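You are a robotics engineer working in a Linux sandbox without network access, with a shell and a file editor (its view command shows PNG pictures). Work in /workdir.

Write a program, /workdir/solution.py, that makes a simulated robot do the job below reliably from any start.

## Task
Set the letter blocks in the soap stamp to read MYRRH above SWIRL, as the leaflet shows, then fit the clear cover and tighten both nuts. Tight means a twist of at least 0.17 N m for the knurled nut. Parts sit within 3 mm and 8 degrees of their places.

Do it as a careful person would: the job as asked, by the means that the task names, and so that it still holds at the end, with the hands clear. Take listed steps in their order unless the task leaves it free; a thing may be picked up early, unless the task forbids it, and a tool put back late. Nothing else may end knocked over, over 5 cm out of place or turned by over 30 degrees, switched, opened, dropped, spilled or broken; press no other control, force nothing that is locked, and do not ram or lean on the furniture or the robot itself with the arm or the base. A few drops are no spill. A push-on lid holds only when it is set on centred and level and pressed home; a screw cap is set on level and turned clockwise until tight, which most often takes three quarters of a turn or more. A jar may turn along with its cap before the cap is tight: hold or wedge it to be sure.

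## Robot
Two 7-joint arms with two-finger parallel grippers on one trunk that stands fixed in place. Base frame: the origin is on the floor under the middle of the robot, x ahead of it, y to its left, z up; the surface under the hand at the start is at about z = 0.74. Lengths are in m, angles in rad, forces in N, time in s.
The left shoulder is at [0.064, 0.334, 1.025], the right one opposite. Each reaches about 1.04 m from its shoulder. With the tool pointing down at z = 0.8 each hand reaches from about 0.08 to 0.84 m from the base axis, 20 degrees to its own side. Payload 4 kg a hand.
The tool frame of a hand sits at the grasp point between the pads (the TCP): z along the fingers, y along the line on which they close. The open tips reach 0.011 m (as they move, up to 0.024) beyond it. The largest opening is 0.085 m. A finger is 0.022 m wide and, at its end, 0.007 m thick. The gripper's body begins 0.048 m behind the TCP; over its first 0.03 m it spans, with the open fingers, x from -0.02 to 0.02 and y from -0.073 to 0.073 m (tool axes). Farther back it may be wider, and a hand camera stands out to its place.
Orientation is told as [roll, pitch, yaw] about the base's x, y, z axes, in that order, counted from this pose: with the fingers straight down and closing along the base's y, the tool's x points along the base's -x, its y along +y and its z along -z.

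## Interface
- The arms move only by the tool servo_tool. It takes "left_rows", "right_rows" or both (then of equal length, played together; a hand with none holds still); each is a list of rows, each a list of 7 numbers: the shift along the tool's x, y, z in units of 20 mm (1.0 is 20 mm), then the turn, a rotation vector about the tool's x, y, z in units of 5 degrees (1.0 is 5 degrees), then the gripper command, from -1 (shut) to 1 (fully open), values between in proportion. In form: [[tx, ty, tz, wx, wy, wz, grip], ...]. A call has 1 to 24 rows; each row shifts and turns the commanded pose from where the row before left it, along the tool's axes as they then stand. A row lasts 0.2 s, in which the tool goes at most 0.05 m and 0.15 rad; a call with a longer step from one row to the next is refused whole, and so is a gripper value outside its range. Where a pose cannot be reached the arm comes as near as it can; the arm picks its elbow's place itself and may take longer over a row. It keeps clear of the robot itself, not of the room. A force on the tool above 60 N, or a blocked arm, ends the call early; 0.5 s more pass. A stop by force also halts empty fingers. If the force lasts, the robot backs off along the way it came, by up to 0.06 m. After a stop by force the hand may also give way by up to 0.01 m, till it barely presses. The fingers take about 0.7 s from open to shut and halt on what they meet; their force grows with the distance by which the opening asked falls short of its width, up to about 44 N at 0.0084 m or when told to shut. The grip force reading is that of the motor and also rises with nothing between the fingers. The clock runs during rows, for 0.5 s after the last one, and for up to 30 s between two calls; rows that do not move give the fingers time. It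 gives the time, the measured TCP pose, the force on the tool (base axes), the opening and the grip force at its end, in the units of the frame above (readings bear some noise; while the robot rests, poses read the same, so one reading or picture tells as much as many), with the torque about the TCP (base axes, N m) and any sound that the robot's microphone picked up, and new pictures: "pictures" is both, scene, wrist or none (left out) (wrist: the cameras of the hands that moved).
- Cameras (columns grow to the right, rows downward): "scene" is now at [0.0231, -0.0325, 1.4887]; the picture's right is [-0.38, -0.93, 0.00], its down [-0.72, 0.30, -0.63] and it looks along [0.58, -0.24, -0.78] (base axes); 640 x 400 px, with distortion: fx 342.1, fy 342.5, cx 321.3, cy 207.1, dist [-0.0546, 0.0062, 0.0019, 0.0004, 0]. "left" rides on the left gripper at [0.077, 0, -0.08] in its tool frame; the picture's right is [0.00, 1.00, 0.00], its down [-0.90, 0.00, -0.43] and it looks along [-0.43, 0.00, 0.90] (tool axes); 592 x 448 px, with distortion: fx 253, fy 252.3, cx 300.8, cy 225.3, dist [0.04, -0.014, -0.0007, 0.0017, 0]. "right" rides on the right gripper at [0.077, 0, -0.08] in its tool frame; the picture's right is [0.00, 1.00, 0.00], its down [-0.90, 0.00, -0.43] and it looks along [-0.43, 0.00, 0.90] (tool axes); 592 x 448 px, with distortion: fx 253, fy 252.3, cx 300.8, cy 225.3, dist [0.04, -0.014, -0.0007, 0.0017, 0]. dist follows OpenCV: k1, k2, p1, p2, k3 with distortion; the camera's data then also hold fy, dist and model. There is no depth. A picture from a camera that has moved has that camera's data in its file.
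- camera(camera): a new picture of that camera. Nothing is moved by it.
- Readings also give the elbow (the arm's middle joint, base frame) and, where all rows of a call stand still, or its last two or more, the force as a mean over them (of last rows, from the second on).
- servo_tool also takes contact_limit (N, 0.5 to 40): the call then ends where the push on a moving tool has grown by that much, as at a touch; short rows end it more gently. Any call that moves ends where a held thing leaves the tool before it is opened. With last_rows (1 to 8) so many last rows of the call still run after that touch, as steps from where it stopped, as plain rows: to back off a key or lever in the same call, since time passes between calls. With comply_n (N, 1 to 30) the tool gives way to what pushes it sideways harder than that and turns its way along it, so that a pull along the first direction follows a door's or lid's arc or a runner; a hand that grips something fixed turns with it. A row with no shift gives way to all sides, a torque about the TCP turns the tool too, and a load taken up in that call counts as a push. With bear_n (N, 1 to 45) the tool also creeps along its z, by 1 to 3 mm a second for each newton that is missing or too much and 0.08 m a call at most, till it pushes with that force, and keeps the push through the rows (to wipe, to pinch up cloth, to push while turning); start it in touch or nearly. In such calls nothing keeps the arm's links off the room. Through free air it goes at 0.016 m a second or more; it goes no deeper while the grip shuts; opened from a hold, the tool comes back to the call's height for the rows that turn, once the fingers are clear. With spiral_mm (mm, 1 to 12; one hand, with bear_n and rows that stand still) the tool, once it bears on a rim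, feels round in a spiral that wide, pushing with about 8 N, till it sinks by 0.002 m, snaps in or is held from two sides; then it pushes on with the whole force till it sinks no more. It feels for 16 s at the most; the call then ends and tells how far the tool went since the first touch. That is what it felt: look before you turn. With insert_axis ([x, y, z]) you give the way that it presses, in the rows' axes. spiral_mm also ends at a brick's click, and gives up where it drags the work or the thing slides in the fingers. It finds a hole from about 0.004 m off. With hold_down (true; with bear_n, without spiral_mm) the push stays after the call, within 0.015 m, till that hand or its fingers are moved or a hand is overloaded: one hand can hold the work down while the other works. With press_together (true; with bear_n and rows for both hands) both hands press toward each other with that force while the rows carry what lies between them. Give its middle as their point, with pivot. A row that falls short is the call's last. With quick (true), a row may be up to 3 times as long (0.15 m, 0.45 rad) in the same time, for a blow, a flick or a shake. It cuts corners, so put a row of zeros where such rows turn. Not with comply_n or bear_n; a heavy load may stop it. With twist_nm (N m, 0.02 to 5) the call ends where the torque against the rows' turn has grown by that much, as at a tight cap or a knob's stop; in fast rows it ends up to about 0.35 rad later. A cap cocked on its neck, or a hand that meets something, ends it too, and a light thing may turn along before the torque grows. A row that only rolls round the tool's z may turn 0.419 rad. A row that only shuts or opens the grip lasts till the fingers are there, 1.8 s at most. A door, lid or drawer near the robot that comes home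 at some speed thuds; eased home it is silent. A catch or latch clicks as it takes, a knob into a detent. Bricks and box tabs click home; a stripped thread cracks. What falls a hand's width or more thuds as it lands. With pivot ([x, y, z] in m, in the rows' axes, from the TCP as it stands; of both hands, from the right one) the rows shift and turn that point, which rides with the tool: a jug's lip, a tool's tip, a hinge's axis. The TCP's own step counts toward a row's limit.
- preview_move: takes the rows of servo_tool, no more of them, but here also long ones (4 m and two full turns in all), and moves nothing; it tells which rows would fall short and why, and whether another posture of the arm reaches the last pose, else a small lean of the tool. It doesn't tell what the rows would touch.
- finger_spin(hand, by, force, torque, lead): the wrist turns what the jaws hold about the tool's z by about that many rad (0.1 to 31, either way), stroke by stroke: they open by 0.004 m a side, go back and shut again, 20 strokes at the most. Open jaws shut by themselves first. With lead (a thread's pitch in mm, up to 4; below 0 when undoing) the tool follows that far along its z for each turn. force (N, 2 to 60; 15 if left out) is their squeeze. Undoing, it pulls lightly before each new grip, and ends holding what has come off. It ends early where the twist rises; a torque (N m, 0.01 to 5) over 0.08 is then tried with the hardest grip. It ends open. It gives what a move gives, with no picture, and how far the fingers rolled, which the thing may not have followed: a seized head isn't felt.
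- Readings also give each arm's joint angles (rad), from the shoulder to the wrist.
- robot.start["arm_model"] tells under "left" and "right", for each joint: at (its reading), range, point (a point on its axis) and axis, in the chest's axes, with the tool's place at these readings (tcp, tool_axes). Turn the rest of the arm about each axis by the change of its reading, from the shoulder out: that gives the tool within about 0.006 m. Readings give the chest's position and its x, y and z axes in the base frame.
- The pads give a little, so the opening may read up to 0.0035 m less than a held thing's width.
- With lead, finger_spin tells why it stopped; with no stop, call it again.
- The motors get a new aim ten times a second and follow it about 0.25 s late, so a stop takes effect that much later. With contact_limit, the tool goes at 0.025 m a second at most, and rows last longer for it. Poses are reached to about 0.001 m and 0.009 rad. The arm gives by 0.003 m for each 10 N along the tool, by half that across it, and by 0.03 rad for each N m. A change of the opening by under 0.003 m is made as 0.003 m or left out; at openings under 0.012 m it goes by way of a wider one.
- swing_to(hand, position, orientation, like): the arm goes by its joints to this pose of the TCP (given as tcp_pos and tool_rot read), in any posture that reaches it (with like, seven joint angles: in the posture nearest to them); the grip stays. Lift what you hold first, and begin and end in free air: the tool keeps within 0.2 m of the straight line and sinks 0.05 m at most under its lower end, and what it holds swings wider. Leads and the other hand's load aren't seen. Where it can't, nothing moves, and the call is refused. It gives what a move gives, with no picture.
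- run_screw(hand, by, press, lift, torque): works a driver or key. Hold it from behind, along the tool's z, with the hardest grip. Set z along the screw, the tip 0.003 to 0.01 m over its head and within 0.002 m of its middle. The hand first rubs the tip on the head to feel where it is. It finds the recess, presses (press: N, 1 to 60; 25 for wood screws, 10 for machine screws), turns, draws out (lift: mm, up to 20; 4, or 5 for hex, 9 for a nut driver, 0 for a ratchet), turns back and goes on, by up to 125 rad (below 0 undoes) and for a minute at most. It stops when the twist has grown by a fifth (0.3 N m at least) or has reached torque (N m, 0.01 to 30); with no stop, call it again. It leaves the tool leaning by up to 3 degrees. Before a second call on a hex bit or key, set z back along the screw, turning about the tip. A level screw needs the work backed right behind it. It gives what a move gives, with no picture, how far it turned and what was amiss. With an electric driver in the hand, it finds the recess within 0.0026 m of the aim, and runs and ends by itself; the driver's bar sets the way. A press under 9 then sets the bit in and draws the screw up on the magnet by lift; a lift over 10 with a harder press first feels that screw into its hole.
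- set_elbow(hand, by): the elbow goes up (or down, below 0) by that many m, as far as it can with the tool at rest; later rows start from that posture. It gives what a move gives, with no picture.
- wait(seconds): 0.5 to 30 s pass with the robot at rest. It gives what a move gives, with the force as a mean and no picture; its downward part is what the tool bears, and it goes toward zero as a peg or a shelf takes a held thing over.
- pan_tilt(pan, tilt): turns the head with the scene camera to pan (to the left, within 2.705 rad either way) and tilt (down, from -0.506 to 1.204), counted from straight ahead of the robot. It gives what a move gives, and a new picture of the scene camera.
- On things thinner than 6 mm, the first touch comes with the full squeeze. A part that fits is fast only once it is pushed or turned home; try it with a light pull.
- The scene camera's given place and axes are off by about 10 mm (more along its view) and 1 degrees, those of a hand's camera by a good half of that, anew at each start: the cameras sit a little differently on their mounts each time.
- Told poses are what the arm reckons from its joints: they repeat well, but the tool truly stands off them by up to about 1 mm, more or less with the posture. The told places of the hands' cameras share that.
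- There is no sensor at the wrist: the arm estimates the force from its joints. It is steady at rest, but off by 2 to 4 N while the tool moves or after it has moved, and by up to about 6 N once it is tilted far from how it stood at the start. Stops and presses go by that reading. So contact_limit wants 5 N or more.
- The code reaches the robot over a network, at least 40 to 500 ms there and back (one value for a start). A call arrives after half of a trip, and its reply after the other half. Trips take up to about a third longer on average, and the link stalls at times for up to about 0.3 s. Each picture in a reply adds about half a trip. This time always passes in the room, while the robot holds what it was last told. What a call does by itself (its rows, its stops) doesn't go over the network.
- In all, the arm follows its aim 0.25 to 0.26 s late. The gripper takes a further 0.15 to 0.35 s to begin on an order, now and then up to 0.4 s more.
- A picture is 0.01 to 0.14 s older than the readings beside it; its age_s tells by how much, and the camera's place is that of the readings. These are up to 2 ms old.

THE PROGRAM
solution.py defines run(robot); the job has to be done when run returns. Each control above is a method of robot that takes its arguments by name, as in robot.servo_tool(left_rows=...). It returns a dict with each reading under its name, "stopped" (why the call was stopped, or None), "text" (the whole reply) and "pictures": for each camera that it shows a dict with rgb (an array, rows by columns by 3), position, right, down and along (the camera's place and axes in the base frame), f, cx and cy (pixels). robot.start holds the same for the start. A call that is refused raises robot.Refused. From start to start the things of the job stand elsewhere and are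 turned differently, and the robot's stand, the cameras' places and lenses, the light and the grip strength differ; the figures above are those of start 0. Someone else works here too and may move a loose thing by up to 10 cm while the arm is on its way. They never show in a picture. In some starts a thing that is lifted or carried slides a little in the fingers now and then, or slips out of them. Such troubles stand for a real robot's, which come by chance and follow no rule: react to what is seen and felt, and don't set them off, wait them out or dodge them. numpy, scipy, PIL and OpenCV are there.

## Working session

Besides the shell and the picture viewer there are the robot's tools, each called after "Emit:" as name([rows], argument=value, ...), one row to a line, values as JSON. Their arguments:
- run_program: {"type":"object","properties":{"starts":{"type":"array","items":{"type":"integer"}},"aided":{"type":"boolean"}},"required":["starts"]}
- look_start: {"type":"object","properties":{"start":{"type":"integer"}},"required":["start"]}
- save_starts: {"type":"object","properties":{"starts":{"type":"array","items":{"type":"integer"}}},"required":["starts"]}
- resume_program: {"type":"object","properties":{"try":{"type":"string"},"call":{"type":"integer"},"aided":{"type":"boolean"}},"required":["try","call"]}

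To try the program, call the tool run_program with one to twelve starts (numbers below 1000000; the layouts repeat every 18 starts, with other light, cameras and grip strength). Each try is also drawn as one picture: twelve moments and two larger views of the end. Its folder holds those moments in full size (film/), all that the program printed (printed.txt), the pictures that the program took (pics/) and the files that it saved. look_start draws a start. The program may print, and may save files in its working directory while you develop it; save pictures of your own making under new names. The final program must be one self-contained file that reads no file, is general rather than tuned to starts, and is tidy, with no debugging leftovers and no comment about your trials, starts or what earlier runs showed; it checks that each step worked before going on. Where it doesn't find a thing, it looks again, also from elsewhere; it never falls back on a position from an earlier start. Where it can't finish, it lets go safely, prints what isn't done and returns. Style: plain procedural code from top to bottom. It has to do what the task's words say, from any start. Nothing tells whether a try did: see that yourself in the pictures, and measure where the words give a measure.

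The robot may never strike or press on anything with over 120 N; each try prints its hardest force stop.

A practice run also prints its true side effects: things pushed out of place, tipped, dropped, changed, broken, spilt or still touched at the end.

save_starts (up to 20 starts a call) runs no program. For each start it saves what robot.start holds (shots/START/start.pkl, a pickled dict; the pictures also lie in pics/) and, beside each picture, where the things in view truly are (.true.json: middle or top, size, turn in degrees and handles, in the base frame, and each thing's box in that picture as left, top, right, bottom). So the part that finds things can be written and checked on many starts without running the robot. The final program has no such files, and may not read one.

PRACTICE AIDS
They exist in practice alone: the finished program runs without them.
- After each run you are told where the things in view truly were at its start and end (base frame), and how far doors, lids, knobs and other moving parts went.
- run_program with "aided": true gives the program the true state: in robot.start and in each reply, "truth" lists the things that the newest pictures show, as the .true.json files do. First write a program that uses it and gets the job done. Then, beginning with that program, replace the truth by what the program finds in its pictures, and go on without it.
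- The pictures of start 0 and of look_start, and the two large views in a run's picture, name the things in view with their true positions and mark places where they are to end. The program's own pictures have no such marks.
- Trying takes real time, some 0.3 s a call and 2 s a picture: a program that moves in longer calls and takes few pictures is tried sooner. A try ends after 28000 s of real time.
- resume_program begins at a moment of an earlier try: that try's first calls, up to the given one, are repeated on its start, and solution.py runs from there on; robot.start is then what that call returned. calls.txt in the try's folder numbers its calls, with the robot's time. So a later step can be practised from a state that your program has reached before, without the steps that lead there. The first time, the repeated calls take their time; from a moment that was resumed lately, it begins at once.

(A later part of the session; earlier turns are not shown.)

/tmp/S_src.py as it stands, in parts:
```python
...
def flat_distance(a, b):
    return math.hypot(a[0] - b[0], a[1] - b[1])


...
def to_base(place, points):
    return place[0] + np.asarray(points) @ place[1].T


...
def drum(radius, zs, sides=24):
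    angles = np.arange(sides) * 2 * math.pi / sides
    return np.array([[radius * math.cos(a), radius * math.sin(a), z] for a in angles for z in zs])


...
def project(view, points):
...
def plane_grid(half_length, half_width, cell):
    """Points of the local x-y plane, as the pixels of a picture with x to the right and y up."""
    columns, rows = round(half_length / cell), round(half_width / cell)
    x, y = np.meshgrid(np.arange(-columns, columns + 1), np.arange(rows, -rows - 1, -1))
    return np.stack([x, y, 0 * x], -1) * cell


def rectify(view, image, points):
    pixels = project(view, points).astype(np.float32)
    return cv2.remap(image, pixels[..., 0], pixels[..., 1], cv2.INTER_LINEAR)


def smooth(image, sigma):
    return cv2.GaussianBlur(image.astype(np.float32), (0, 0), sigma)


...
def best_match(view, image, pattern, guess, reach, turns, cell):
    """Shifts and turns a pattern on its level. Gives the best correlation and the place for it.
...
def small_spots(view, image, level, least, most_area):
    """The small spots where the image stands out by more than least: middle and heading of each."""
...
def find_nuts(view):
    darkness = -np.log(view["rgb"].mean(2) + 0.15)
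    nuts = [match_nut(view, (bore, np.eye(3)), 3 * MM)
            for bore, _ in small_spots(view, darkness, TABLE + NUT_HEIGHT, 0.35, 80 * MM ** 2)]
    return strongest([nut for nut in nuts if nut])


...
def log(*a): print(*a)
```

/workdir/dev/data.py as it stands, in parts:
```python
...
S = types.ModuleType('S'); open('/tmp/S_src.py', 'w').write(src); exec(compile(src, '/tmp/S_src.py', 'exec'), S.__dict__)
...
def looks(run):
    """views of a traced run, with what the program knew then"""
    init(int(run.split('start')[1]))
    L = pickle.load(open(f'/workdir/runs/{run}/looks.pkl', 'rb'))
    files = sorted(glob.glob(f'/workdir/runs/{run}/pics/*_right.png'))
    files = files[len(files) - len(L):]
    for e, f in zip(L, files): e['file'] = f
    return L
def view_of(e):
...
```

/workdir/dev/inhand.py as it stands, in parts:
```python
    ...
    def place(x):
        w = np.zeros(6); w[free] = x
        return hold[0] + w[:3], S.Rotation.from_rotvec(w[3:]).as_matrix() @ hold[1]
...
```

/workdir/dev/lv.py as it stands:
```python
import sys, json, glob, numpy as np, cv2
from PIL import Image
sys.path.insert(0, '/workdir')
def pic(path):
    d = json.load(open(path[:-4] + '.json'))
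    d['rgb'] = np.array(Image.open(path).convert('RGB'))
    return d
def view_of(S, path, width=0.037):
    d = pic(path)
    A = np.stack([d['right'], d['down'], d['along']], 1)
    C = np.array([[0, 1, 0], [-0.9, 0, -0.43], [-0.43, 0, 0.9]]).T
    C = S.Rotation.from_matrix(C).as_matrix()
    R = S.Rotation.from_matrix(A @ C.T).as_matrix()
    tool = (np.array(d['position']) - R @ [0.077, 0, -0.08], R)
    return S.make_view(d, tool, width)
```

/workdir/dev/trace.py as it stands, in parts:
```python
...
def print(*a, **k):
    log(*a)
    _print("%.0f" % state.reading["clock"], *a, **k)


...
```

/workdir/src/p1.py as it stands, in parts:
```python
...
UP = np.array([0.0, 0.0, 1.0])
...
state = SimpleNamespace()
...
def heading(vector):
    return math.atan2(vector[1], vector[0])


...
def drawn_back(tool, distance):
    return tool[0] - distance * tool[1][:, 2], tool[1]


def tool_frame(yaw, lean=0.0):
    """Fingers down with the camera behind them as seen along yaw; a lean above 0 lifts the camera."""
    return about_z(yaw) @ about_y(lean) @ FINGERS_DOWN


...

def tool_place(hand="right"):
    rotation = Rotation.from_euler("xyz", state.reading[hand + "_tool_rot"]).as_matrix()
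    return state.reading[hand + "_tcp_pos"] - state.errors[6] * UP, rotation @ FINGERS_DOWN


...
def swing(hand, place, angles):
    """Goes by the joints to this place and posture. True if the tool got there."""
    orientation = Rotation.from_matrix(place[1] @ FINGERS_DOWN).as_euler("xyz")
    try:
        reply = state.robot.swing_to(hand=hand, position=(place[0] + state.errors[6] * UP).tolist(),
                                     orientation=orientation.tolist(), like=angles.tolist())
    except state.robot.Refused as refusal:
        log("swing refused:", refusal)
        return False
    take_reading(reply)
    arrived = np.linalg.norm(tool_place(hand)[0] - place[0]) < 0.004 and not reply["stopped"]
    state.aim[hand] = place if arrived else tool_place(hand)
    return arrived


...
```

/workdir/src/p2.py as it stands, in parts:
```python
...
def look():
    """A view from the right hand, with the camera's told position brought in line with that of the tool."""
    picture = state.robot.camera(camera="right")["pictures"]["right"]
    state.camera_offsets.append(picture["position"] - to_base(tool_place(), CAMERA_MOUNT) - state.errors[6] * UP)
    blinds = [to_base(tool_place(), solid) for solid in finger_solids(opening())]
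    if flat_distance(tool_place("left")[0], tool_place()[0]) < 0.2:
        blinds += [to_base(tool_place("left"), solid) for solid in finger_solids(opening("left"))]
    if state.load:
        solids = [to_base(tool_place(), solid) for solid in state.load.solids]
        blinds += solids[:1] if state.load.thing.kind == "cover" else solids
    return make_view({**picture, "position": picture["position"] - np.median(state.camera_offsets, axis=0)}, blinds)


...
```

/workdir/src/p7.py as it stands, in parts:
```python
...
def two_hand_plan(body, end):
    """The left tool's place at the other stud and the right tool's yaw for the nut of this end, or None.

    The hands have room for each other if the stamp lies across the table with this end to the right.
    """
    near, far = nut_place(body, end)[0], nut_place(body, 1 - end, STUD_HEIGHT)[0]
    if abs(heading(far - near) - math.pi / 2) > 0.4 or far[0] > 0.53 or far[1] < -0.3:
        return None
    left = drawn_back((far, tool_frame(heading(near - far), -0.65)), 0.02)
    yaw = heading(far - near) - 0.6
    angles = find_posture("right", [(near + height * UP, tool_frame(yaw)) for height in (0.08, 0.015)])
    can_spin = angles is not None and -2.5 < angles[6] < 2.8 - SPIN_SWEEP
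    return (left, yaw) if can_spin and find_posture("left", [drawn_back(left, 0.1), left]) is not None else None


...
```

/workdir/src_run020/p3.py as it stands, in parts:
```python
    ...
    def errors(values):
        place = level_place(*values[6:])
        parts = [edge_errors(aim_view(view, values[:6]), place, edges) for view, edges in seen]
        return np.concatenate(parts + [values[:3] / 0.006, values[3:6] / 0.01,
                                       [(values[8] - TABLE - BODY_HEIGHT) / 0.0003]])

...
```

Emit:
run_program(starts=[0,1])

```text
start 0: the program ran to its end; ended at 1207 s after 475 calls; force stops 0; side effects: none; picture: runs/024_start0/film.png
truly, at the start (base frame, m): stamp body middle [0.488, -0.262, 0.768], turned -21.0 degrees; letter m block middle [0.68, -0.194, 0.754], turned 168.0 degrees; letter y block middle [0.734, -0.374, 0.754], turned 18.0 degrees; letter r block middle [0.744, -0.455, 0.754], turned 25.0 degrees; letter r block middle [0.702, -0.648, 0.754], turned 122.0 degrees; letter h block middle [0.417, -0.171, 0.754], turned -96.0 degrees; letter s block middle [0.355, -0.43, 0.754], turned -54.0 degrees; letter w block middle [0.708, -0.564, 0.754], turned 44.0 degrees; letter i block middle [0.688, -0.151, 0.754], turned -100.0 degrees; letter r block middle [0.485, -0.545, 0.754], turned -85.0 degrees; letter l block middle [0.722, -0.199, 0.754], turned -143.0 degrees; stamp cover middle [0.618, -0.302, 0.755], turned -91.0 degrees; knurled nut middle [0.737, -0.125, 0.748], turned 18.0 degrees; knurled nut middle [0.476, -0.355, 0.748], turned -34.0 degrees; letter t block middle [0.56, -0.436, 0.759], turned -90.0 degrees; letter u block middle [0.56, -0.482, 0.759], turned -90.0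 degrees
truly, at the end (base frame, m): stamp body middle [0.384, -0.239, 0.768], turned -87.0 degrees; letter m block middle [0.368, -0.272, 0.76], turned 93.0 degrees; letter y block middle [0.366, -0.256, 0.76], turned 93.0 degrees; letter r block middle [0.364, -0.223, 0.76], turned 93.0 degrees; letter r block middle [0.4, -0.221, 0.76], turned 93.0 degrees; letter h block middle [0.364, -0.207, 0.76], turned 93.0 degrees; letter s block middle [0.403, -0.271, 0.76], turned 93.0 degrees; letter w block middle [0.402, -0.254, 0.76], turned 93.0 degrees; letter i block middle [0.401, -0.238, 0.76], turned 93.0 degrees; letter r block middle [0.365, -0.24, 0.76], turned 93.0 degrees; letter l block middle [0.4, -0.205, 0.76], turned 93.0 degrees; stamp cover middle [0.384, -0.238, 0.79], turned -87.0 degrees; knurled nut middle [0.737, -0.125, 0.748], turned 18.0 degrees; knurled nut middle [0.385, -0.36, 0.748], turned -45.0 degrees; letter t block middle [0.56, -0.436, 0.759], turned -90.0 degrees; letter u block middle [0.56, -0.482, 0.759], turned -90.0 degrees
568 Trying again to tighten nut 1: the left hand missed the stud.
660 Trying again to tighten nut 1: the left hand missed the stud.
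738 Trying again to tighten nut 1: the left hand missed the stud.
818 Trying again to tighten nut 1: the left hand missed the stud.
893 Trying again to tighten nut 1: the left hand missed the stud.
971 Trying again to tighten nut 1: the left hand missed the stud.
1051 Trying again to tighten nut 1: the left hand missed the stud.
1168 Trying again to tighten nut 1: the left hand missed the stud.
1168 Not done, as it could not tighten nut 1. Still to do: tighten nut 1, and the steps after it.

start 1: the program ran to its end; ended at 1155 s after 524 calls; force stops 0; side effects: none; picture: runs/024_start1/film.png
truly, at the start (base frame, m): stamp body middle [0.468, -0.24, 0.768], turned 95.0 degrees; letter m block middle [0.56, -0.121, 0.754], turned 136.0 degrees; letter y block middle [0.685, -0.684, 0.754], turned 77.0 degrees; letter r block middle [0.719, -0.559, 0.754], turned -5.0 degrees; letter r block middle [0.601, -0.336, 0.754], turned -168.0 degrees; letter h block middle [0.73, -0.046, 0.754], turned 128.0 degrees; letter s block middle [0.822, -0.54, 0.754], turned 93.0 degrees; letter w block middle [0.533, -0.379, 0.754], turned 51.0 degrees; letter i block middle [0.759, -0.182, 0.754], turned -97.0 degrees; letter r block middle [0.534, -0.561, 0.754], turned -149.0 degrees; letter l block middle [0.758, -0.117, 0.754], turned 105.0 degrees; stamp cover middle [0.705, -0.277, 0.755], turned -1.0 degrees; knurled nut middle [0.731, -0.402, 0.748], turned -133.0 degrees; knurled nut middle [0.513, -0.61, 0.748], turned -62.0 degrees; letter u block middle [0.61, -0.482, 0.759], turned -90.0 degrees; spacer ring middle [0.541, 0.113, 0.745], turned -90.0 degrees
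truly, at the end (base frame, m): stamp body middle [0.463, -0.25, 0.768], turned 98.0 degrees; letter m block middle [0.477, -0.214, 0.76], turned -83.0 degrees; letter y block middle [0.479, -0.231, 0.76], turned -83.0 degrees; letter r block middle [0.448, -0.268, 0.76], turned -82.0 degrees; letter r block middle [0.481, -0.247, 0.76], turned -83.0 degrees; letter h block middle [0.485, -0.28, 0.76], turned -83.0 degrees; letter s block middle [0.441, -0.219, 0.76], turned -82.0 degrees; letter w block middle [0.443, -0.235, 0.76], turned -82.0 degrees; letter i block middle [0.446, -0.251, 0.76], turned -82.0 degrees; letter r block middle [0.483, -0.263, 0.76], turned -82.0 degrees; letter l block middle [0.45, -0.284, 0.76], turned -82.0 degrees; stamp cover middle [0.464, -0.249, 0.79], turned -82.0 degrees; knurled nut middle [0.505, -0.358, 0.748], turned 135.0 degrees; knurled nut middle [0.513, -0.61, 0.748], turned -62.0 degrees; letter t block middle [0.61, -0.436, 0.759], turned -90.0 degrees; spacer ring middle [0.546, 0.17, 0.745], turned -90.0 degrees
98 Trying again to set M in socket 1: the fingers did not close on the part as they should.
661 Trying again to tighten nut 1: the left hand missed the stud.
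743 Trying again to tighten nut 1: the left hand missed the stud.
812 Trying again to tighten nut 1: the left hand missed the stud.
881 Trying again to tighten nut 1: the left hand missed the stud.
944 Trying again to tighten nut 1: the left hand missed the stud.
1005 Trying again to tighten nut 1: the left hand missed the stud.
1067 Trying again to tighten nut 1: the left hand missed the stud.
1127 Trying again to tighten nut 1: the left hand missed the stud.
1127 Not done, as it could not tighten nut 1. Still to do: tighten nut 1, and the steps after it.
```

```bash
cd /workdir; cut -c1-170 runs/024_start0/trace.txt | head -125
```

```text
   85.7 calibrate 5 0.15
   85.7 errors [ 2.3 -2.7 -3.5  2.  16.4  2.8  2.5] body  upright [ 0.4878 -0.2622  0.758 ] 159 s1.00 [(array([ 0.776, -0.25 ,  0.74 ]), np.float64(0.21))]
   85.7 things HILMRRRSWY AENOTU [('nut', 'upright'), ('cover', 'upright'), ('nut', 'upright'), ('block', 'top')]
   85.7 >set_block M
   85.7 >take block M upright [ 0.6807 -0.1963  0.7685] 168 s0.94 turn 3.14 lean 0.00 room 0.012
  107.7 carried 17 [ 0.4  0.6 -0.3] 0.003 z 0.81 0.81 [ 0.1  0.1  0.1  0.  -0.1 -0.1  0.1]
  107.7 refit 1.0 270 [0.0005 0.0004]
  109.7 above [ 0.3 -0.4 -0.6]
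  113.3 down [0.4 0.2 0.7] [1.6, -0.4, 0.8]
  118.0 refit 0.99 285 [0.0001 0.0015]
  118.0 check 0 ('M', 0.94, array([-0.2, -0.1,  0. ]))
  118.0 >set_block Y
  118.0 >take block Y upright [ 0.7331 -0.3761  0.7685] 18 s0.91 turn 0.00 lean 0.00 room 0.029
  152.7 carried 34 [-0.6 -0.4 -0.6] 0.004 z 0.826 0.826 [-0.5  0.1 -0.7  0.   0.5 -0.1 -0.5]
  152.7 refit 1.0 164 [0.0004 0.0027]
  155.2 above [-0.1 -0.2  0. ]
  158.8 down [-0.1 -0.3  1.1] [0.8, 0.3, 0.8]
  163.5 refit 1.0 206 [0.0002 0.0024]
  163.5 check 1 ('Y', 0.95, array([0.1, 0.4, 0. ]))
  163.5 >set_block R
  163.5 >take block R upright [ 0.4858 -0.5464  0.7685] -83 s0.93 turn 3.14 lean 0.00 room 0.038
  188.6 carried 44 [-0.1 -0.4 -0.5] 0.002 z 0.826 0.826 [-0.4  0.1 -0.6  0.   0.5  0.  -0.5]
  188.6 refit 0.99 226 [0.0002 0.0009]
  191.1 above [ 0.1 -0.6 -0.3]
  194.8 down [ 0.1 -0.6  0.8] [0.4, 0.5, 0.4]
  199.3 refit 0.98 232 [0.0002 0.0011]
  199.3 check 2 ('R', 0.96, array([-0.3,  0.4,  0. ]))
  199.3 >set_block R
  199.3 >take block R upright [ 0.7433 -0.4558  0.7685] 25 s0.94 turn 0.00 lean 0.00 room 0.019
  234.2 carried 39 [ 0.2 -0.3 -0.5] 0.005 z 0.825 0.825 [-0.4  0.1 -0.6  0.   0.5 -0.1 -0.5]
  234.2 refit 1.0 197 [0.0004 0.0014]
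  236.8 above [-0.2 -0.3 -0.6]
  240.2 down [ 0.4 -0.4  2.5] [1.1, -0.1, 1.6]
  245.3 refit 1.0 213 [0.0001 0.0001]
  245.3 check 3 ('R', 0.96, array([0.2, 0.3, 0. ]))
  245.3 >set_block H
  245.3 >take block H upright [ 0.4163 -0.1729  0.7685] -95 s0.94 turn 3.14 lean 0.00 room 0.015
  269.3 carried 41 [ 0.2 -0.5 -0.3] 0.004 z 0.831 0.831 [-0.6  0.3 -1.  -0.   0.8  0.2 -0.8]
  269.3 refit 0.97 143 [0.0007 0.0018]
  272.0 above [ 0.   0.3 -1.2]
  275.4 down [ 0.4 -0.4  0.9] [-0.1, -1.1, 1.2]
  280.1 refit 1.0 149 [0.0004 0.0047]
  280.1 check 4 ('H', 0.97, array([-0.1,  0.1,  0. ]))
  280.1 >set_block S
  280.1 >take block S upright [ 0.3559 -0.4322  0.7685] -54 s0.90 turn 0.00 lean 0.00 room 0.086
  316.4 carried 46 [-0.1 -0.1  0.2] 0.005 z 0.81 0.81 [-0.1  0.1 -0.2  0.   0.1 -0.1 -0.1]
  316.4 refit 1.0 106 [0.0007 0.0028]
  318.3 above [-0.2 -0.3 -0.2]
  321.8 down [-0.1 -0.1  2.2] [0.1, 0.4, 0.4]
  326.5 refit 1.0 172 [0.0001 0.0025]
  326.5 check 5 ('S', 0.93, array([0.1, 0.2, 0. ]))
  326.5 >set_block W
  326.5 >take block W upright [ 0.7082 -0.5644  0.7685] 44 s0.92 turn 3.14 lean 0.00 room 0.048
  357.6 carried 64 [ 0.5 -0.3 -0.5] 0.002 z 0.825 0.825 [-0.4  0.1 -0.5  0.   0.4 -0.1 -0.4]
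  357.6 refit 1.0 168 [0.0001 0.0021]
  360.3 above [ 0.8 -0.1 -0.2]
  363.8 down [ 0.3 -0.1  0.8] [1.5, 0.3, 1.3]
  368.5 refit 1.0 166 [0.0003 0.0006]
  368.5 check 6 ('W', 0.93, array([-0.3,  0.2,  0. ]))
  368.5 >set_block I
  368.5 >take block I upright [ 0.6871 -0.1512  0.7685] -100 s0.92 turn 0.00 lean 0.00 room 0.022
  389.7 carried 26 [-0.  -0.2 -0.3] 0.005 z 0.825 0.825 [ 0.3  0.1  0.4  0.  -0.4  0.   0.3]
  389.7 refit 1.0 106 [0.0001 0.0011]
  392.2 above [ 0.  -0.3 -0.6]
  395.5 down [-0.3 -0.3  2.7] [0.9, 1.6, 1.8]
  399.8 refit 1.0 146 [0.0004 0.0001]
  399.8 check 7 ('I', 0.94, array([-0. ,  0.2,  0. ]))
  399.8 >set_block R
  399.8 >take block R upright [ 0.7021 -0.6487  0.7685] 122 s0.94 turn 0.00 lean 0.00 room 0.065
  428.8 carried 58 [ 0.7  0.3 -0.7] 0.005 z 0.826 0.826 [-0.1  0.  -0.1  0.   0.1 -0.1 -0.1]
  428.8 refit 1.0 104 [0.0002 0.0001]
  431.3 above [ 0.2  0.1 -0.8]
  435.0 down [ 0.9 -0.5  1.1] [0.4, 0.8, 0.5]
  439.7 refit 1.0 129 [0.0001 0.0001]
  439.7 check 8 ('R', 0.95, array([-0.4,  0.1,  0. ]))
  439.7 >set_block L
  439.7 >take block L upright [ 0.7216 -0.1993  0.7685] -142 s0.96 turn 0.00 lean 0.00 room 0.019
  460.0 carried 24 [ 0.2 -0.  -0.3] 0.006 z 0.831 0.831 [ 0.2  0.1  0.2  0.  -0.2 -0.   0.2]
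  460.0 refit 1.0 122 [0.0002 0.0005]
  462.7 above [-0.2 -0.2 -0.9]
  466.1 down [-0.3 -0.   3.6] [1.4, 1.4, 0.3]
  470.6 refit 1.0 124 [0.0001 0.0012]
  470.6 check 9 ('L', 0.95, array([ 0.5, -0. ,  0. ]))
  470.6 >fit_cover 
  474.0 refit 1.0 126 [0.0003 0.0008]
  474.0 check 0 ('M', 0.94, array([-0.3, -0.2,  0. ]))
  474.0 check 1 ('Y', 0.96, array([0.5, 0.3, 0. ]))
  474.0 check 2 ('R', 0.96, array([-0.1,  0.4,  0. ]))
  474.0 check 3 ('R', 0.96, array([0.6, 0.3, 0. ]))
  474.0 check 4 ('H', 0.95, array([-0.1, -0. ,  0. ]))
  474.0 check 5 ('S', 0.95, array([0.5, 0.3, 0. ]))
  474.0 check 6 ('W', 0.94, array([-0.1,  0.3,  0. ]))
  474.0 check 7 ('I', 0.96, array([0.4, 0.3, 0. ]))
  474.0 check 8 ('R', 0.96, array([-0.1,  0.3,  0. ]))
  474.0 check 9 ('L', 0.94, array([0.6, 0.1, 0. ]))
  474.0 >take cover  upright [ 0.617 -0.302  0.746] -90 s0.90 turn 0.00 lean 0.00 room 0.021
  494.1 carried 18 [ 0.2 -0.1 -0.6] 0.005 z 0.842 0.842 [-0.3  0.1 -0.4  0.   0.2 -0.1 -0.2]
  494.1 refit 0.96 99 [0.0012 0.0008]
  496.0 above [-0.  -0.3 -0.2]
  499.7 down [ 0.1 -0.1  5.8] [0.2, 0.3, 0.3]
  504.4 refit 0.94 99 [0.0003 0.0002]
  504.4 cover 0.92 [ 0.2 -0.4  0. ] 0.01
  504.4 >tighten_nut 
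  504.4 >move_stamp (0, 'body  upright [ 0.487  -0.2623  0.758 ] 159 s1.00')
  504.4 >take body  upright [ 0.487  -0.2623  0.758 ] 159 s1.00 turn 3.14 lean 0.00 room 0.029
  508.9 refit 0.8 102 [0.0005 0.0013]
  515.7 >put_down body
  520.1 carried 15 [ 0.  -0.5 -0.4] 0.003 z 0.782 0.782 [-0.   0.1  0.   0.  -0.2 -0.1  0.2]
  532.9 >take nut  upright [ 0.477  -0.3549  0.756 ] 0 s0.98 turn 3.67 lean 0.00 room 0.029
  554.1 carried 26 [ 0.3  0.2 -0.2] 0.006 z 0.836 0.836 [ 0.6  0.3  0.8  0.1 -0.7  0.1  0.7]
  554.1 refit 1.0 59 [0.0005 0.0036]
  567.9 left 0.0 [-0.1, 3.3, 1.6]
  567.9 Trying again to tighten nut 1: the left hand missed the stud.
  579.2 >put_down nut
  581.8 carried 6 [ 0.2 -0.2 -0.2] 0.006 z 0.836 0.799 [ 0.5  0.3  0.7  0.  -0.7  0.2  0.7]
  603.1 >search ('find_stamp', array([ 0.385, -0.22 ,  0.758]))
  615.2 >tighten_nut 
  615.2 >move_stamp (0, 'body  upright [ 0.3853 -0.2229  0.758 ] 90 s1.00')
  615.2 >take nut  upright [ 0.3866 -0.3405  0.756 ] 0 s0.98 turn 4.19 lean 0.00 room 0.009
  623.0 >raise_up nut  cone [ 0.3879 -0.3389  0.7527] -43 s0.97
  626.7 >take nut  upright [ 0.3855 -0.3398  0.756 ] 0 s0.96 turn 4.19 lean 0.00 room 0.008
  646.6 carried 29 [-0.  -0.3 -0.6] 0.008 z 0.836 0.836 [ 0.6  0.4  0.9  0.1 -0.7  0.2  0.8]
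  646.6 refit 1.0 58 [0.0012 0.0037]
  660.2 left 0.0 [0.9, 3.0, 0.8]
  660.2 Trying again to tighten nut 1: the left hand missed the stud.
```

```bash
cd /workdir && grep -n "" runs/024_start0/calls.txt | sed -n '1,3p'; awk '{print}' runs/024_start0/calls.txt | grep -E " 5[56][0-9]\.[0-9]" | cut -c1-260; ls runs/024_start0/film
```

```text
1:1 7.9 s swing_to
2:2 15.2 s swing_to
3:3 15.6 s camera
218 552.4 s servo_tool
219 554.1 s servo_tool
220 554.6 s camera
221 556.7 s servo_tool
222 561.6 s swing_to
223 563.5 s servo_tool
224 565.9 s servo_tool
225 567.9 s servo_tool
226 569.6 s servo_tool
00_0s.png
01_43s.png
02_74s.png
03_137s.png
04_210s.png
05_298s.png
06_376s.png
07_520s.png
08_726s.png
09_954s.png
10_1060s.png
11_1207s.png
```

View /workdir/runs/024_start0/film.png

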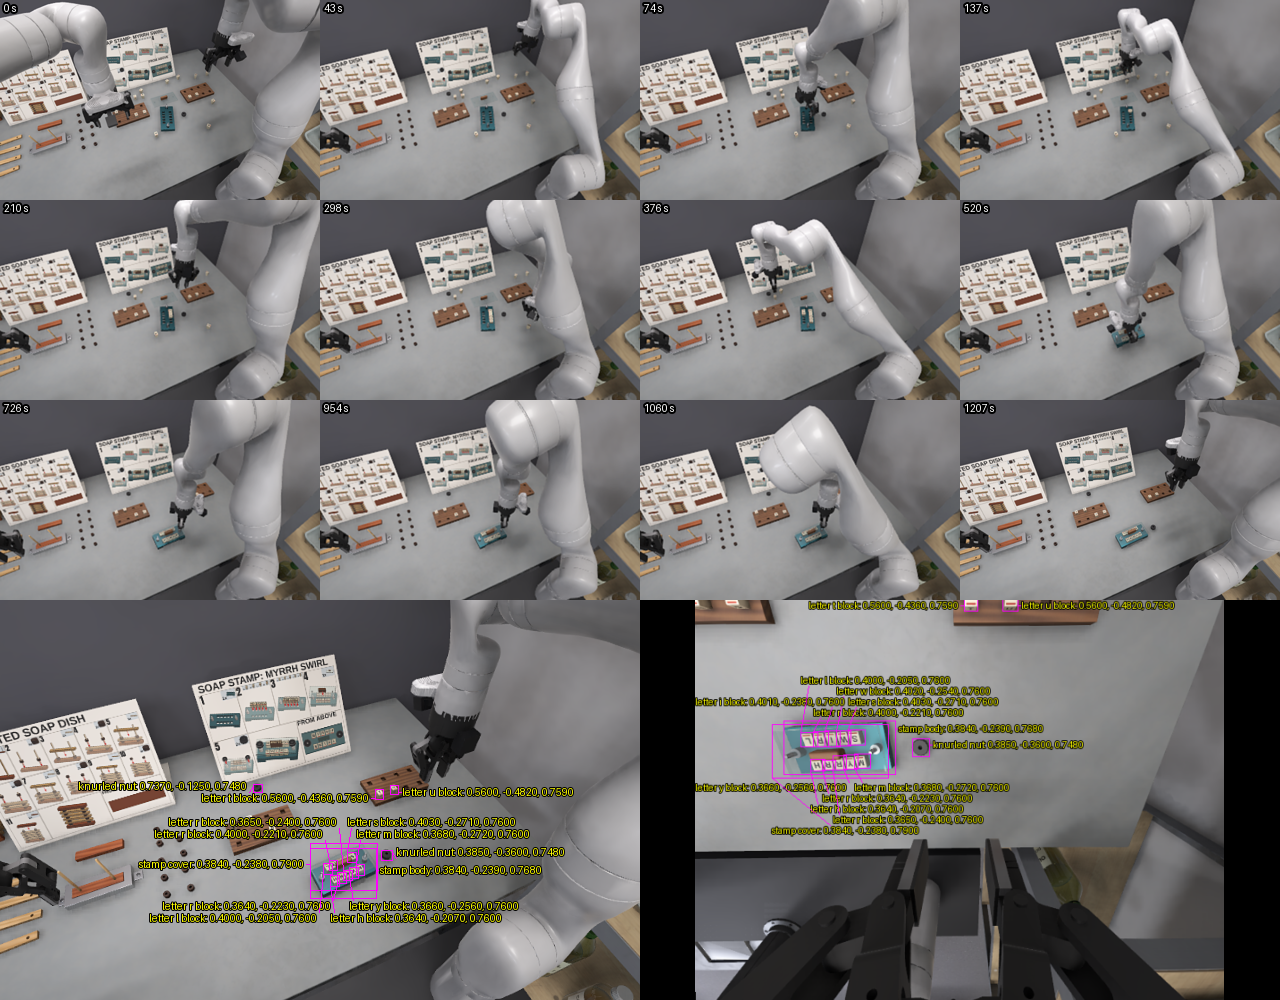

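```bash
cd /workdir && python3 - <<'E'
def sub(path, old, new):
    s = open(path).read(); assert s.count(old) == 1, (path, old, s.count(old)); open(path, 'w').write(s.replace(old, new))
sub('src/p1.py', '''def tool_place(hand="right"):''', '''def height_error(hand="right"):
    """By how much the hand's position reads too high. This is known only for the right hand."""
    return UP * (state.errors[6] if hand == "right" else 0.0)


def tool_place(hand="right"):''')
sub('src/p1.py', '''"_tcp_pos"] - state.errors[6] * UP,''', '''"_tcp_pos"] - height_error(hand),''')
sub('src/p1.py', '''(place[0] + state.errors[6] * UP).tolist()''', '''(place[0] + height_error(hand)).tolist()''')
sub('src/p2.py', '''CAMERA_MOUNT) - state.errors[6] * UP)''', '''CAMERA_MOUNT) - height_error())''')
sub('src/p7.py', '''drawn_back((far, tool_frame(heading(near - far), -0.65)), 0.02)''', '''drawn_back((far + 0.05 * (near - far), tool_frame(heading(near - far), -0.65)), 0.02)''')
E
cut -c1-170 runs/024_start1/trace.txt | grep -v -E "refit|check|above" | head -70;  grep -E "take nut|raise_up" runs/024_start[01]/trace.txt | cut -c16-150
```

```text
   81.3 calibrate 5 0.1
   81.3 errors [  1.9  -4.7 -17.   -3.5  -2.7  -2.    4. ] body  upright [ 0.4689 -0.2397  0.758 ] -84 s1.00 [(array([ 0.83 , -0.302,  0.74 ]), np.float64(0.21))]
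   81.3 things HILMRRRSWY AEN [('nut', 'upright'), ('cover', 'upright'), ('nut', 'upright')]
   81.3 >set_block M
   81.3 >take block M upright [ 0.5616 -0.1205  0.7685] 136 s0.93 turn 0.00 lean 0.00 room 0.018
   97.5 Trying again to set M in socket 1: the fingers did not close on the part as they should.
  105.1 >search ('find_stamp', array([ 0.469, -0.241,  0.758]))
  108.3 >set_block M
  108.3 >take block M upright [ 0.5373 -0.2128  0.7685] 135 s0.93 turn 0.00 lean 0.00 room 0.008
  126.9 carried 23 [ 0.3  0.3 -0.7] 0.006 z 0.81 0.81 [-0.5  0.1 -0.7  0.   0.6 -0.1 -0.5]
  130.3 down [ 0.7 -0.2 15.2] [-0.3, 0.7, 1.7]
  134.9 spiral [0.4 0.5 1.2]
  139.1 >set_block Y
  139.1 >take block Y upright [ 0.6861 -0.6841  0.7685] 77 s0.93 turn 1.57 lean 0.20 room 0.059
  149.4 >put_down block
  154.6 carried 19 [ 0.3 -0.6 -0.2] 0.005 z 0.812 0.8 [-0.1  0.1 -0.2  0.   0.1 -0.1 -0.1]
  163.1 >take block Y upright [ 0.5456 -0.5005  0.7685] 90 s0.93 turn 0.00 lean 0.00 room 0.022
  185.3 carried 37 [-0.3  0.6 -0.4] 0.003 z 0.825 0.825 [-0.6  0.1 -0.9 -0.   0.7  0.  -0.7]
  190.7 down [0.2 0.2 0.9] [-0.8, 0.5, 2.0]
  194.8 >set_block R
  194.8 >take block R upright [ 0.6012 -0.3365  0.7685] -167 s0.92 turn 0.00 lean 0.00 room 0.032
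  212.8 carried 18 [ 0.3 -0.1 -0.5] 0.003 z 0.826 0.826 [-0.3  0.  -0.4  0.   0.3 -0.1 -0.3]
  216.8 down [ 0.8 -0.2 13.9] [-0.8, 0.9, -0.1]
  235.0 spiral [-0.7  3.2  0. ]
  239.9 >set_block R
  239.9 >take block R upright [ 0.5344 -0.5613  0.7685] -148 s0.95 turn 0.00 lean 0.00 room 0.018
  258.7 carried 28 [-0.3 -0.2  0.2] 0.002 z 0.826 0.826 [-0.2  0.  -0.3  0.   0.2 -0.1 -0.2]
  264.3 down [ 0.2 -0.5  0.5] [-0.5, 1.2, 0.7]
  268.5 >set_block H
  268.5 >take block H upright [ 0.7312 -0.0462  0.7685] 128 s0.96 turn 1.57 lean 0.20 room 0.020
  279.7 >put_down block
  286.5 carried 24 [ 0.5 -0.5 -0. ] 0.006 z 0.812 0.801 [-0.   0.1 -0.1  0.  -0.  -0.1  0. ]
  294.2 >take block H upright [ 0.5458 -0.0994  0.7685] 120 s0.94 turn 0.00 lean 0.00 room 0.024
  316.2 carried 29 [ 0.2 -0.6 -0. ] 0.005 z 0.831 0.831 [-0.5  0.1 -0.8 -0.   0.6 -0.  -0.6]
  321.8 down [-0.1 -0.2  0.4] [-0.3, 0.8, 2.1]
  326.0 >set_block S
  326.0 >take block S upright [ 0.8221 -0.5395  0.7685] 92 s0.86 turn 1.57 lean 0.35 room 0.010
  338.7 >put_down block
  346.0 carried 26 [0.1 0.9 0.8] 0.005 z 0.813 0.8 [-0.4  0.  -0.6  0.   0.4 -0.3 -0.3]
  355.2 >take block S upright [ 0.5456 -0.5393  0.7685] 90 s0.92 turn 0.00 lean 0.00 room 0.025
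  378.3 carried 42 [ 0.4 -0.2  0.7] 0.002 z 0.81 0.81 [-0.6  0.2 -0.9  0.   0.7 -0.  -0.7]
  383.2 down [-0.1  0.1  0.5] [0.9, 2.4, 1.9]
  387.3 >set_block W
  387.3 >take block W upright [ 0.5323 -0.3796  0.7685] 49 s0.91 turn 3.14 lean 0.00 room 0.033
  408.1 carried 29 [-0.2 -0.1 -0.1] 0.007 z 0.826 0.826 [ 0.4  0.2  0.6  0.  -0.5  0.1  0.5]
  412.2 down [ 0.2 -0.4 14.5] [-0.2, 1.1, 0.7]
  430.6 spiral [-4.3  1.4  0.3]
  435.3 >set_block I
  435.3 >take block I upright [ 0.7596 -0.1817  0.7685] -97 s0.95 turn 4.71 lean 0.20 room 0.025
  445.9 >put_down block
  450.1 carried 15 [ 0.3 -0.2  0.4] 0.006 z 0.812 0.801 [-0.1  0.1 -0.1  0.   0.1 -0.1 -0.1]
  458.2 >take block I upright [ 0.5857 -0.2197  0.7685] -89 s0.96 turn 0.00 lean 0.00 room 0.030
  478.9 carried 25 [0.2 0.1 0.1] 0.003 z 0.826 0.826 [-0.1  0.  -0.1  0.   0.  -0.1 -0. ]
  484.6 down [0.4 0.  0.5] [0.4, 1.0, 0.6]
  488.8 >set_block R
  488.8 >take block R upright [ 0.7187 -0.5584  0.7685] -4 s0.92 turn 0.00 lean 0.00 room 0.028
  526.1 carried 65 [0.3 0.4 0.3] 0.004 z 0.826 0.826 [-0.9  0.3 -1.3 -0.   1.   0.2 -1. ]
  531.6 down [-0.6  0.5  1.1] [-0.6, 1.2, 2.1]
  535.8 >set_block L
  535.8 >take block L upright [ 0.7578 -0.1171  0.7685] 105 s0.96 turn 1.57 lean 0.20 room 0.053
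  550.3 >put_down block
  555.2 carried 18 [ 0.6 -0.2 -0.1] 0.003 z 0.815 0.801 [ 0.   0.1  0.   0.  -0.1 -0.1  0.1]
  563.1 >take block L upright [ 0.5858 -0.2195  0.7685] 90 s0.94 turn 3.14 lean 0.00 room 0.022
  586.1 carried 36 [-0.1  0.5 -0.4] 0.005 z 0.831 0.831 [ 0.5  0.3  0.8  0.  -0.7  0.2  0.7]
  591.8 down [0.1 0.2 0.1] [0.4, 0.7, 0.5]
  596.0 >fit_cover 
  600.6 >take cover  upright [ 0.7049 -0.2757  0.746 ] 178 s0.93 turn 0.00 lean 0.00 room 0.064
  620.5 carried 27 [ 0.1  0.  -0. ] 0.004 z 0.842 0.842 [ 0.3  0.1  0.4  0.  -0.3 -0.   0.3]
  626.3 down [0.1 0.2 0.6] [0.0, 0.3, 1.4]
  630.5 cover 0.89 [-0.8  0.4  0. ] 0.0
/trace.txt:  532.9 >take nut  upright [ 0.477  -0.3549  0.756 ] 0 s0.98 turn 3.67 lean 0.00 room 0.029
/trace.txt:  615.2 >take nut  upright [ 0.3866 -0.3405  0.756 ] 0 s0.98 turn 4.19 lean 0.00 room 0.009
/trace.txt:  623.0 >raise_up nut  cone [ 0.3879 -0.3389  0.7527] -43 s0.97
/trace.txt:  626.7 >take nut  upright [ 0.3855 -0.3398  0.756 ] 0 s0.96 turn 4.19 lean 0.00 room 0.008
/trace.txt:  706.3 >take nut  upright [ 0.3863 -0.3407  0.756 ] 0 s0.99 turn 2.09 lean 0.00 room 0.009
/trace.txt:  779.7 >take nut  upright [ 0.3858 -0.3401  0.756 ] 0 s0.99 turn 4.71 lean 0.00 room 0.024
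/trace.txt:  861.6 >take nut  upright [ 0.4256 -0.3402  0.756 ] 0 s0.99 turn 2.62 lean 0.00 room 0.009
/trace.txt:  936.5 >take nut  upright [ 0.3869 -0.3609  0.756 ] 0 s0.99 turn 3.14 lean 0.00 room 0.008
/trace.txt: 1014.6 >take nut  upright [ 0.386  -0.3609  0.756 ] 0 s0.99 turn 4.19 lean 0.00 room 0.014
/trace.txt: 1096.7 >take nut  upright [ 0.3869 -0.3606  0.756 ] 0 s0.99 turn 4.19 lean 0.00 room 0.011
/trace.txt: 1104.8 >raise_up nut  cone [ 0.3876 -0.3591  0.7527] -43 s0.97
/trace.txt: 1108.3 >take nut  upright [ 0.385 -0.36   0.756] 0 s0.96 turn 4.19 lean 0.00 room 0.011
/trace.txt: 1113.2 >raise_up nut  cone [ 0.3872 -0.3591  0.7527] -45 s0.96
/trace.txt: 1116.7 >take nut  upright [ 0.3853 -0.3598  0.756 ] 0 s0.96 turn 4.19 lean 0.00 room 0.011
/trace.txt: 1121.6 >raise_up nut  cone [ 0.3874 -0.359   0.7527] -47 s0.96
/trace.txt: 1125.1 >take nut  upright [ 0.3852 -0.3598  0.756 ] 0 s0.96 turn 4.19 lean 0.00 room 0.011
/trace.txt: 1130.0 >raise_up nut  cone [ 0.3877 -0.359   0.7527] -46 s0.96
/trace.txt: 1133.5 >take nut  upright [ 0.3851 -0.3595  0.756 ] 0 s0.96 turn 4.19 lean 0.00 room 0.010
/trace.txt:  630.5 >take nut  upright [ 0.7321 -0.4016  0.756 ] 0 s0.98 turn 1.57 lean 0.00 room 0.024
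/trace.txt:  695.2 >take nut  upright [ 0.4659 -0.3598  0.756 ] 0 s0.97 turn 4.19 lean 0.00 room 0.011
/trace.txt:  702.4 >raise_up nut  cone [ 0.4684 -0.3592  0.7527] -51 s0.97
/trace.txt:  715.8 >take nut  upright [ 0.4656 -0.3598  0.756 ] 0 s0.94 turn 2.09 lean 0.00 room 0.016
/trace.txt:  778.2 >take nut  upright [ 0.4661 -0.36    0.756 ] 0 s0.98 turn 4.19 lean 0.00 room 0.010
/trace.txt:  846.4 >take nut  upright [ 0.4663 -0.3595  0.756 ] 0 s0.97 turn 4.19 lean 0.00 room 0.009
/trace.txt:  916.6 >take nut  upright [ 0.466  -0.3592  0.756 ] 0 s0.97 turn 2.09 lean 0.00 room 0.011
/trace.txt:  977.1 >take nut  upright [ 0.4653 -0.3591  0.756 ] 0 s0.98 turn 2.09 lean 0.00 room 0.009
/trace.txt: 1038.5 >take nut  upright [ 0.4854 -0.3586  0.756 ] 0 s0.94 turn 2.09 lean 0.00 room 0.014
/trace.txt: 1098.8 >take nut  upright [ 0.5049 -0.3596  0.756 ] 0 s0.93 turn 2.09 lean 0.00 room 0.023
```

```bash
cd /workdir && cut -c1-170 runs/024_start1/trace.txt | sed -n '9,75p' | grep -E "take|refit|check|above|down|spiral"; cat dev/inhand.py
```

```text
  108.3 >take block M upright [ 0.5373 -0.2128  0.7685] 135 s0.93 turn 0.00 lean 0.00 room 0.008
  126.9 refit 1.0 142 [0.0001 0.0022]
  128.3 above [ 0.3  0.2 -0.4]
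  130.3 down [ 0.7 -0.2 15.2] [-0.3, 0.7, 1.7]
  134.9 spiral [0.4 0.5 1.2]
  139.1 refit 0.99 199 [0.0007 0.007 ]
  139.1 check 0 ('M', 0.92, array([-0. ,  0.3,  0. ]))
  139.1 >take block Y upright [ 0.6861 -0.6841  0.7685] 77 s0.93 turn 1.57 lean 0.20 room 0.059
  149.4 >put_down block
  163.1 >take block Y upright [ 0.5456 -0.5005  0.7685] 90 s0.93 turn 0.00 lean 0.00 room 0.022
  185.3 refit 1.0 144 [0.0011 0.0002]
  187.4 above [-0.4  0.2 -0.6]
  190.7 down [0.2 0.2 0.9] [-0.8, 0.5, 2.0]
  194.8 refit 1.0 204 [0.0001 0.0003]
  194.8 check 1 ('Y', 0.94, array([0.1, 0.5, 0. ]))
  194.8 >take block R upright [ 0.6012 -0.3365  0.7685] -167 s0.92 turn 0.00 lean 0.00 room 0.032
  212.8 refit 1.0 185 [0.0002 0.0011]
  215.0 above [ 1.   0.1 -0.3]
  216.8 down [ 0.8 -0.2 13.9] [-0.8, 0.9, -0.1]
  235.0 spiral [-0.7  3.2  0. ]
  239.9 refit 1.0 213 [0.0023 0.0067]
  239.9 check 2 ('R', 0.94, array([-0.5,  0.2,  0. ]))
  239.9 >take block R upright [ 0.5344 -0.5613  0.7685] -148 s0.95 turn 0.00 lean 0.00 room 0.018
  258.7 refit 1.0 197 [0.0002 0.0004]
  260.7 above [-0.1 -0.2  0.2]
  264.3 down [ 0.2 -0.5  0.5] [-0.5, 1.2, 0.7]
  268.5 refit 1.0 212 [0.001  0.0033]
  268.5 check 3 ('R', 0.94, array([0.2, 0.2, 0. ]))
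  268.5 >take block H upright [ 0.7312 -0.0462  0.7685] 128 s0.96 turn 1.57 lean 0.20 room 0.020
  279.7 >put_down block
  294.2 >take block H upright [ 0.5458 -0.0994  0.7685] 120 s0.94 turn 0.00 lean 0.00 room 0.024
  316.2 refit 1.0 212 [0.0009 0.0027]
  318.4 above [ 0.   0.  -0.1]
  321.8 down [-0.1 -0.2  0.4] [-0.3, 0.8, 2.1]
  326.0 refit 1.0 213 [0.0002 0.0013]
  326.0 check 4 ('H', 0.93, array([ 0.2, -0.1,  0. ]))
  326.0 >take block S upright [ 0.8221 -0.5395  0.7685] 92 s0.86 turn 1.57 lean 0.35 room 0.010
  338.7 >put_down block
  355.2 >take block S upright [ 0.5456 -0.5393  0.7685] 90 s0.92 turn 0.00 lean 0.00 room 0.025
  378.3 refit 1.0 104 [0.0007 0.001 ]
  379.8 above [0.2 0.3 0.2]
  383.2 down [-0.1  0.1  0.5] [0.9, 2.4, 1.9]
  387.3 refit 1.0 170 [0.0003 0.0024]
  387.3 check 5 ('S', 0.93, array([ 0.2, -0.1,  0. ]))
  387.3 >take block W upright [ 0.5323 -0.3796  0.7685] 49 s0.91 turn 3.14 lean 0.00 room 0.033
  408.1 refit 0.98 163 [0.0018 0.0002]
  410.2 above [-0.3 -0.5 -0.3]
  412.2 down [ 0.2 -0.4 14.5] [-0.2, 1.1, 0.7]
  430.6 spiral [-4.3  1.4  0.3]
  435.3 refit 0.98 176 [0.0043 0.0033]
  435.3 check 6 ('W', 0.93, array([-0.1, -0.4,  0. ]))
from data import *
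import lv
np.set_printoptions(suppress=True, linewidth=170)
def getview(f, me, width=0.018):
    d = pic(f); A = np.stack([d['right'], d['down'], d['along']], 1)
    a = np.arctan2(0.43, 0.9); a = np.radians(25.5)
    C = np.array([[0, 1, 0], [-np.cos(a), 0, -np.sin(a)], [-np.sin(a), 0, np.cos(a)]]).T
    R = S.Rotation.from_matrix(A @ C.T).as_matrix(); tool = (np.array(d['position']) - R @ [0.077, 0, -0.08], R)
    S.state.mount_error = me
    v = S.make_view(d, [S.to_base(tool, s) for s in S.finger_solids(width)]); v['tool'] = tool
    return v
def fit_held(v, hold, letter, free):
    grid = S.plane_grid(6.5e-3, 8e-3, 0.5e-3); tpl = S.face_drawing(letter, 5); tpl = (tpl - tpl.mean((0, 1))); tpl /= np.linalg.norm(tpl)
    def place(x):
        w = np.zeros(6); w[free] = x
        return hold[0] + w[:3], S.Rotation.from_rotvec(w[3:]).as_matrix() @ hold[1]
    def err(x):
        px = S.project(v, S.to_base(S.within(v['tool'], place(x)), grid))
        im = np.dstack([S.sample(v['rgb'][..., c], px) for c in range(3)]); im -= im.mean((0, 1))
        return (im / np.linalg.norm(im) - tpl).ravel()
    r = S.least_squares(lambda y: err(y * 1e-3), np.zeros(len(free)), diff_step=None, x_scale=[1 if i < 3 else 30 for i in free], jac='3-point')
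    return place(r.x * 1e-3), 1 - r.cost, r.x
if __name__ == '__main__':
    init(0); me = np.array([2.5, -3.1, -3., 0.2, 14.7, 13.2]) * 1e-3; S.state.calibrated = True
    files = sorted(glob.glob('/workdir/runs/020_start0/pics/*_right.png'))
    slot = 0
    for f in files[15:52]:
        v = getview(f, me)
        best = None
        for turn in (0, np.pi):
            t = S.SimpleNamespace(kind='block', place=(np.zeros(3), np.eye(3))); g = S.make_grasp(t, turn, 0, 0.004); hold = S.inverse(g.tool)
            for L in 'MYRHSWIL':
                sc, pl = S.match_face(v, S.within(v['tool'], hold), L, 0.003, [0])
                if best is None or sc > best[0]: best = sc, L, turn, hold, S.to_local(v['tool'], pl[0])
        if best[0] < 0.75: continue
        sc, L, turn, hold, p = best
        a = fit_held(v, hold, L, [0, 1]); b = fit_held(v, hold, L, [0, 1, 2]); c = fit_held(v, hold, L, [0, 1, 2, 4])
        print(f[-13:-10], L, round(turn), round(sc, 2), ((p - hold[0]) * 1e3).round(2)[:2], '| xy', a[2].round(2), round(a[1], 3), '| xyz', b[2].round(2), '| xyzp', c[2].round(2), round(c[1], 3), 'toolrot', S.Rotation.from_matrix(v['tool'][1] @ S.FINGERS_DOWN).as_euler('xyz').round(3)[:2])
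```

```bash
cd /workdir/dev && cat > t23.py <<'E'
from data import *
np.set_printoptions(suppress=True)
ims = []
for run in ('024_start0', '024_start1'):
    L = looks(run)
    for e in L:
        if not e['who'].startswith('take') or e['clock'] < 525 or not e['covered']: continue
        v = view_of(e); p = np.r_[e['tool'][0][:2], S.TABLE + S.NUT_HEIGHT]
        darkness = -np.log(v["rgb"].mean(2) + 0.15)
        spots = [b for b, _ in S.small_spots(v, darkness, S.TABLE + S.NUT_HEIGHT, 0.35, 80e-6) if S.flat_distance(b, p) < 0.01]
        bore = S.smooth(np.linalg.norm(S.plane_grid(7e-3, 7e-3, 0.25e-3), axis=2) > S.BORE_RADIUS, 3)
        score, place = S.best_match(v, v["rgb"].mean(2), lambda _: bore, (p, np.eye(3)), 0.004, [0], 0.25e-3)
        ring, middle = (S.rectify(v, v["rgb"], S.to_base(place, [S.drum(r, (0,))]))[0] for r in (9e-3, 1e-3))
        print(run, e['clock'], len(spots), round(score, 2), (np.ptp(ring.mean(0)) / ring.mean()).round(2), (ring.mean(1).std() / ring.mean()).round(2), (middle.mean() / ring.mean()).round(2), ring.mean().round(2), len([n for n in S.find_nuts(v) if S.flat_distance(n.place[0], p) < 0.01]))
        c = S.project(v, p).astype(int); ims.append(cv2.resize((v['rgb'][c[1] - 35:c[1] + 35, c[0] - 35:c[0] + 35] * 200).clip(0, 255).astype(np.uint8), None, fx=2, fy=2, interpolation=cv2.INTER_CUBIC))
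ims += [0 * ims[0]] * (-len(ims) % 8)
Image.fromarray(np.vstack([np.hstack(ims[i:i + 8]) for i in range(0, len(ims), 8)])).save('m.png')
E
python3 t23.py
```

```text
024_start0 539.9 1 0.96 0.04 0.12 0.07 0.4 1
024_start0 623.0 2 0.9 0.04 0.17 0.1 0.27 0
024_start0 631.7 1 0.91 0.04 0.15 0.1 0.27 1
024_start0 713.2 1 0.99 0.02 0.05 0.02 0.48 1
024_start0 789.1 2 0.98 0.04 0.05 0.11 0.32 1
024_start0 866.9 1 0.99 0.03 0.02 0.01 0.6 1
024_start0 941.9 1 0.98 0.02 0.08 0.04 0.61 1
024_start0 1022.7 1 0.92 0.04 0.14 0.1 0.28 1
024_start0 1104.8 1 0.9 0.04 0.17 0.08 0.27 0
024_start0 1113.2 1 0.91 0.04 0.16 0.07 0.26 0
024_start0 1121.6 1 0.91 0.04 0.17 0.09 0.26 0
024_start0 1130.0 1 0.9 0.04 0.17 0.09 0.26 0
024_start0 1138.5 1 0.91 0.04 0.15 0.09 0.26 1
024_start1 636.3 1 0.95 0.05 0.12 0.02 0.44 1
024_start1 702.4 2 0.93 0.05 0.15 0.09 0.31 0
024_start1 722.1 1 0.98 0.03 0.06 0.03 0.54 1
024_start1 785.5 1 0.93 0.05 0.15 0.09 0.32 1
024_start1 853.7 1 0.93 0.05 0.14 0.12 0.32 1
024_start1 922.8 1 0.98 0.03 0.07 0.0 0.54 1
024_start1 983.2 1 0.98 0.03 0.06 0.01 0.54 1
024_start1 1044.8 1 0.98 0.03 0.07 0.02 0.54 1
024_start1 1105.0 1 0.98 0.03 0.06 0.04 0.54 1
```

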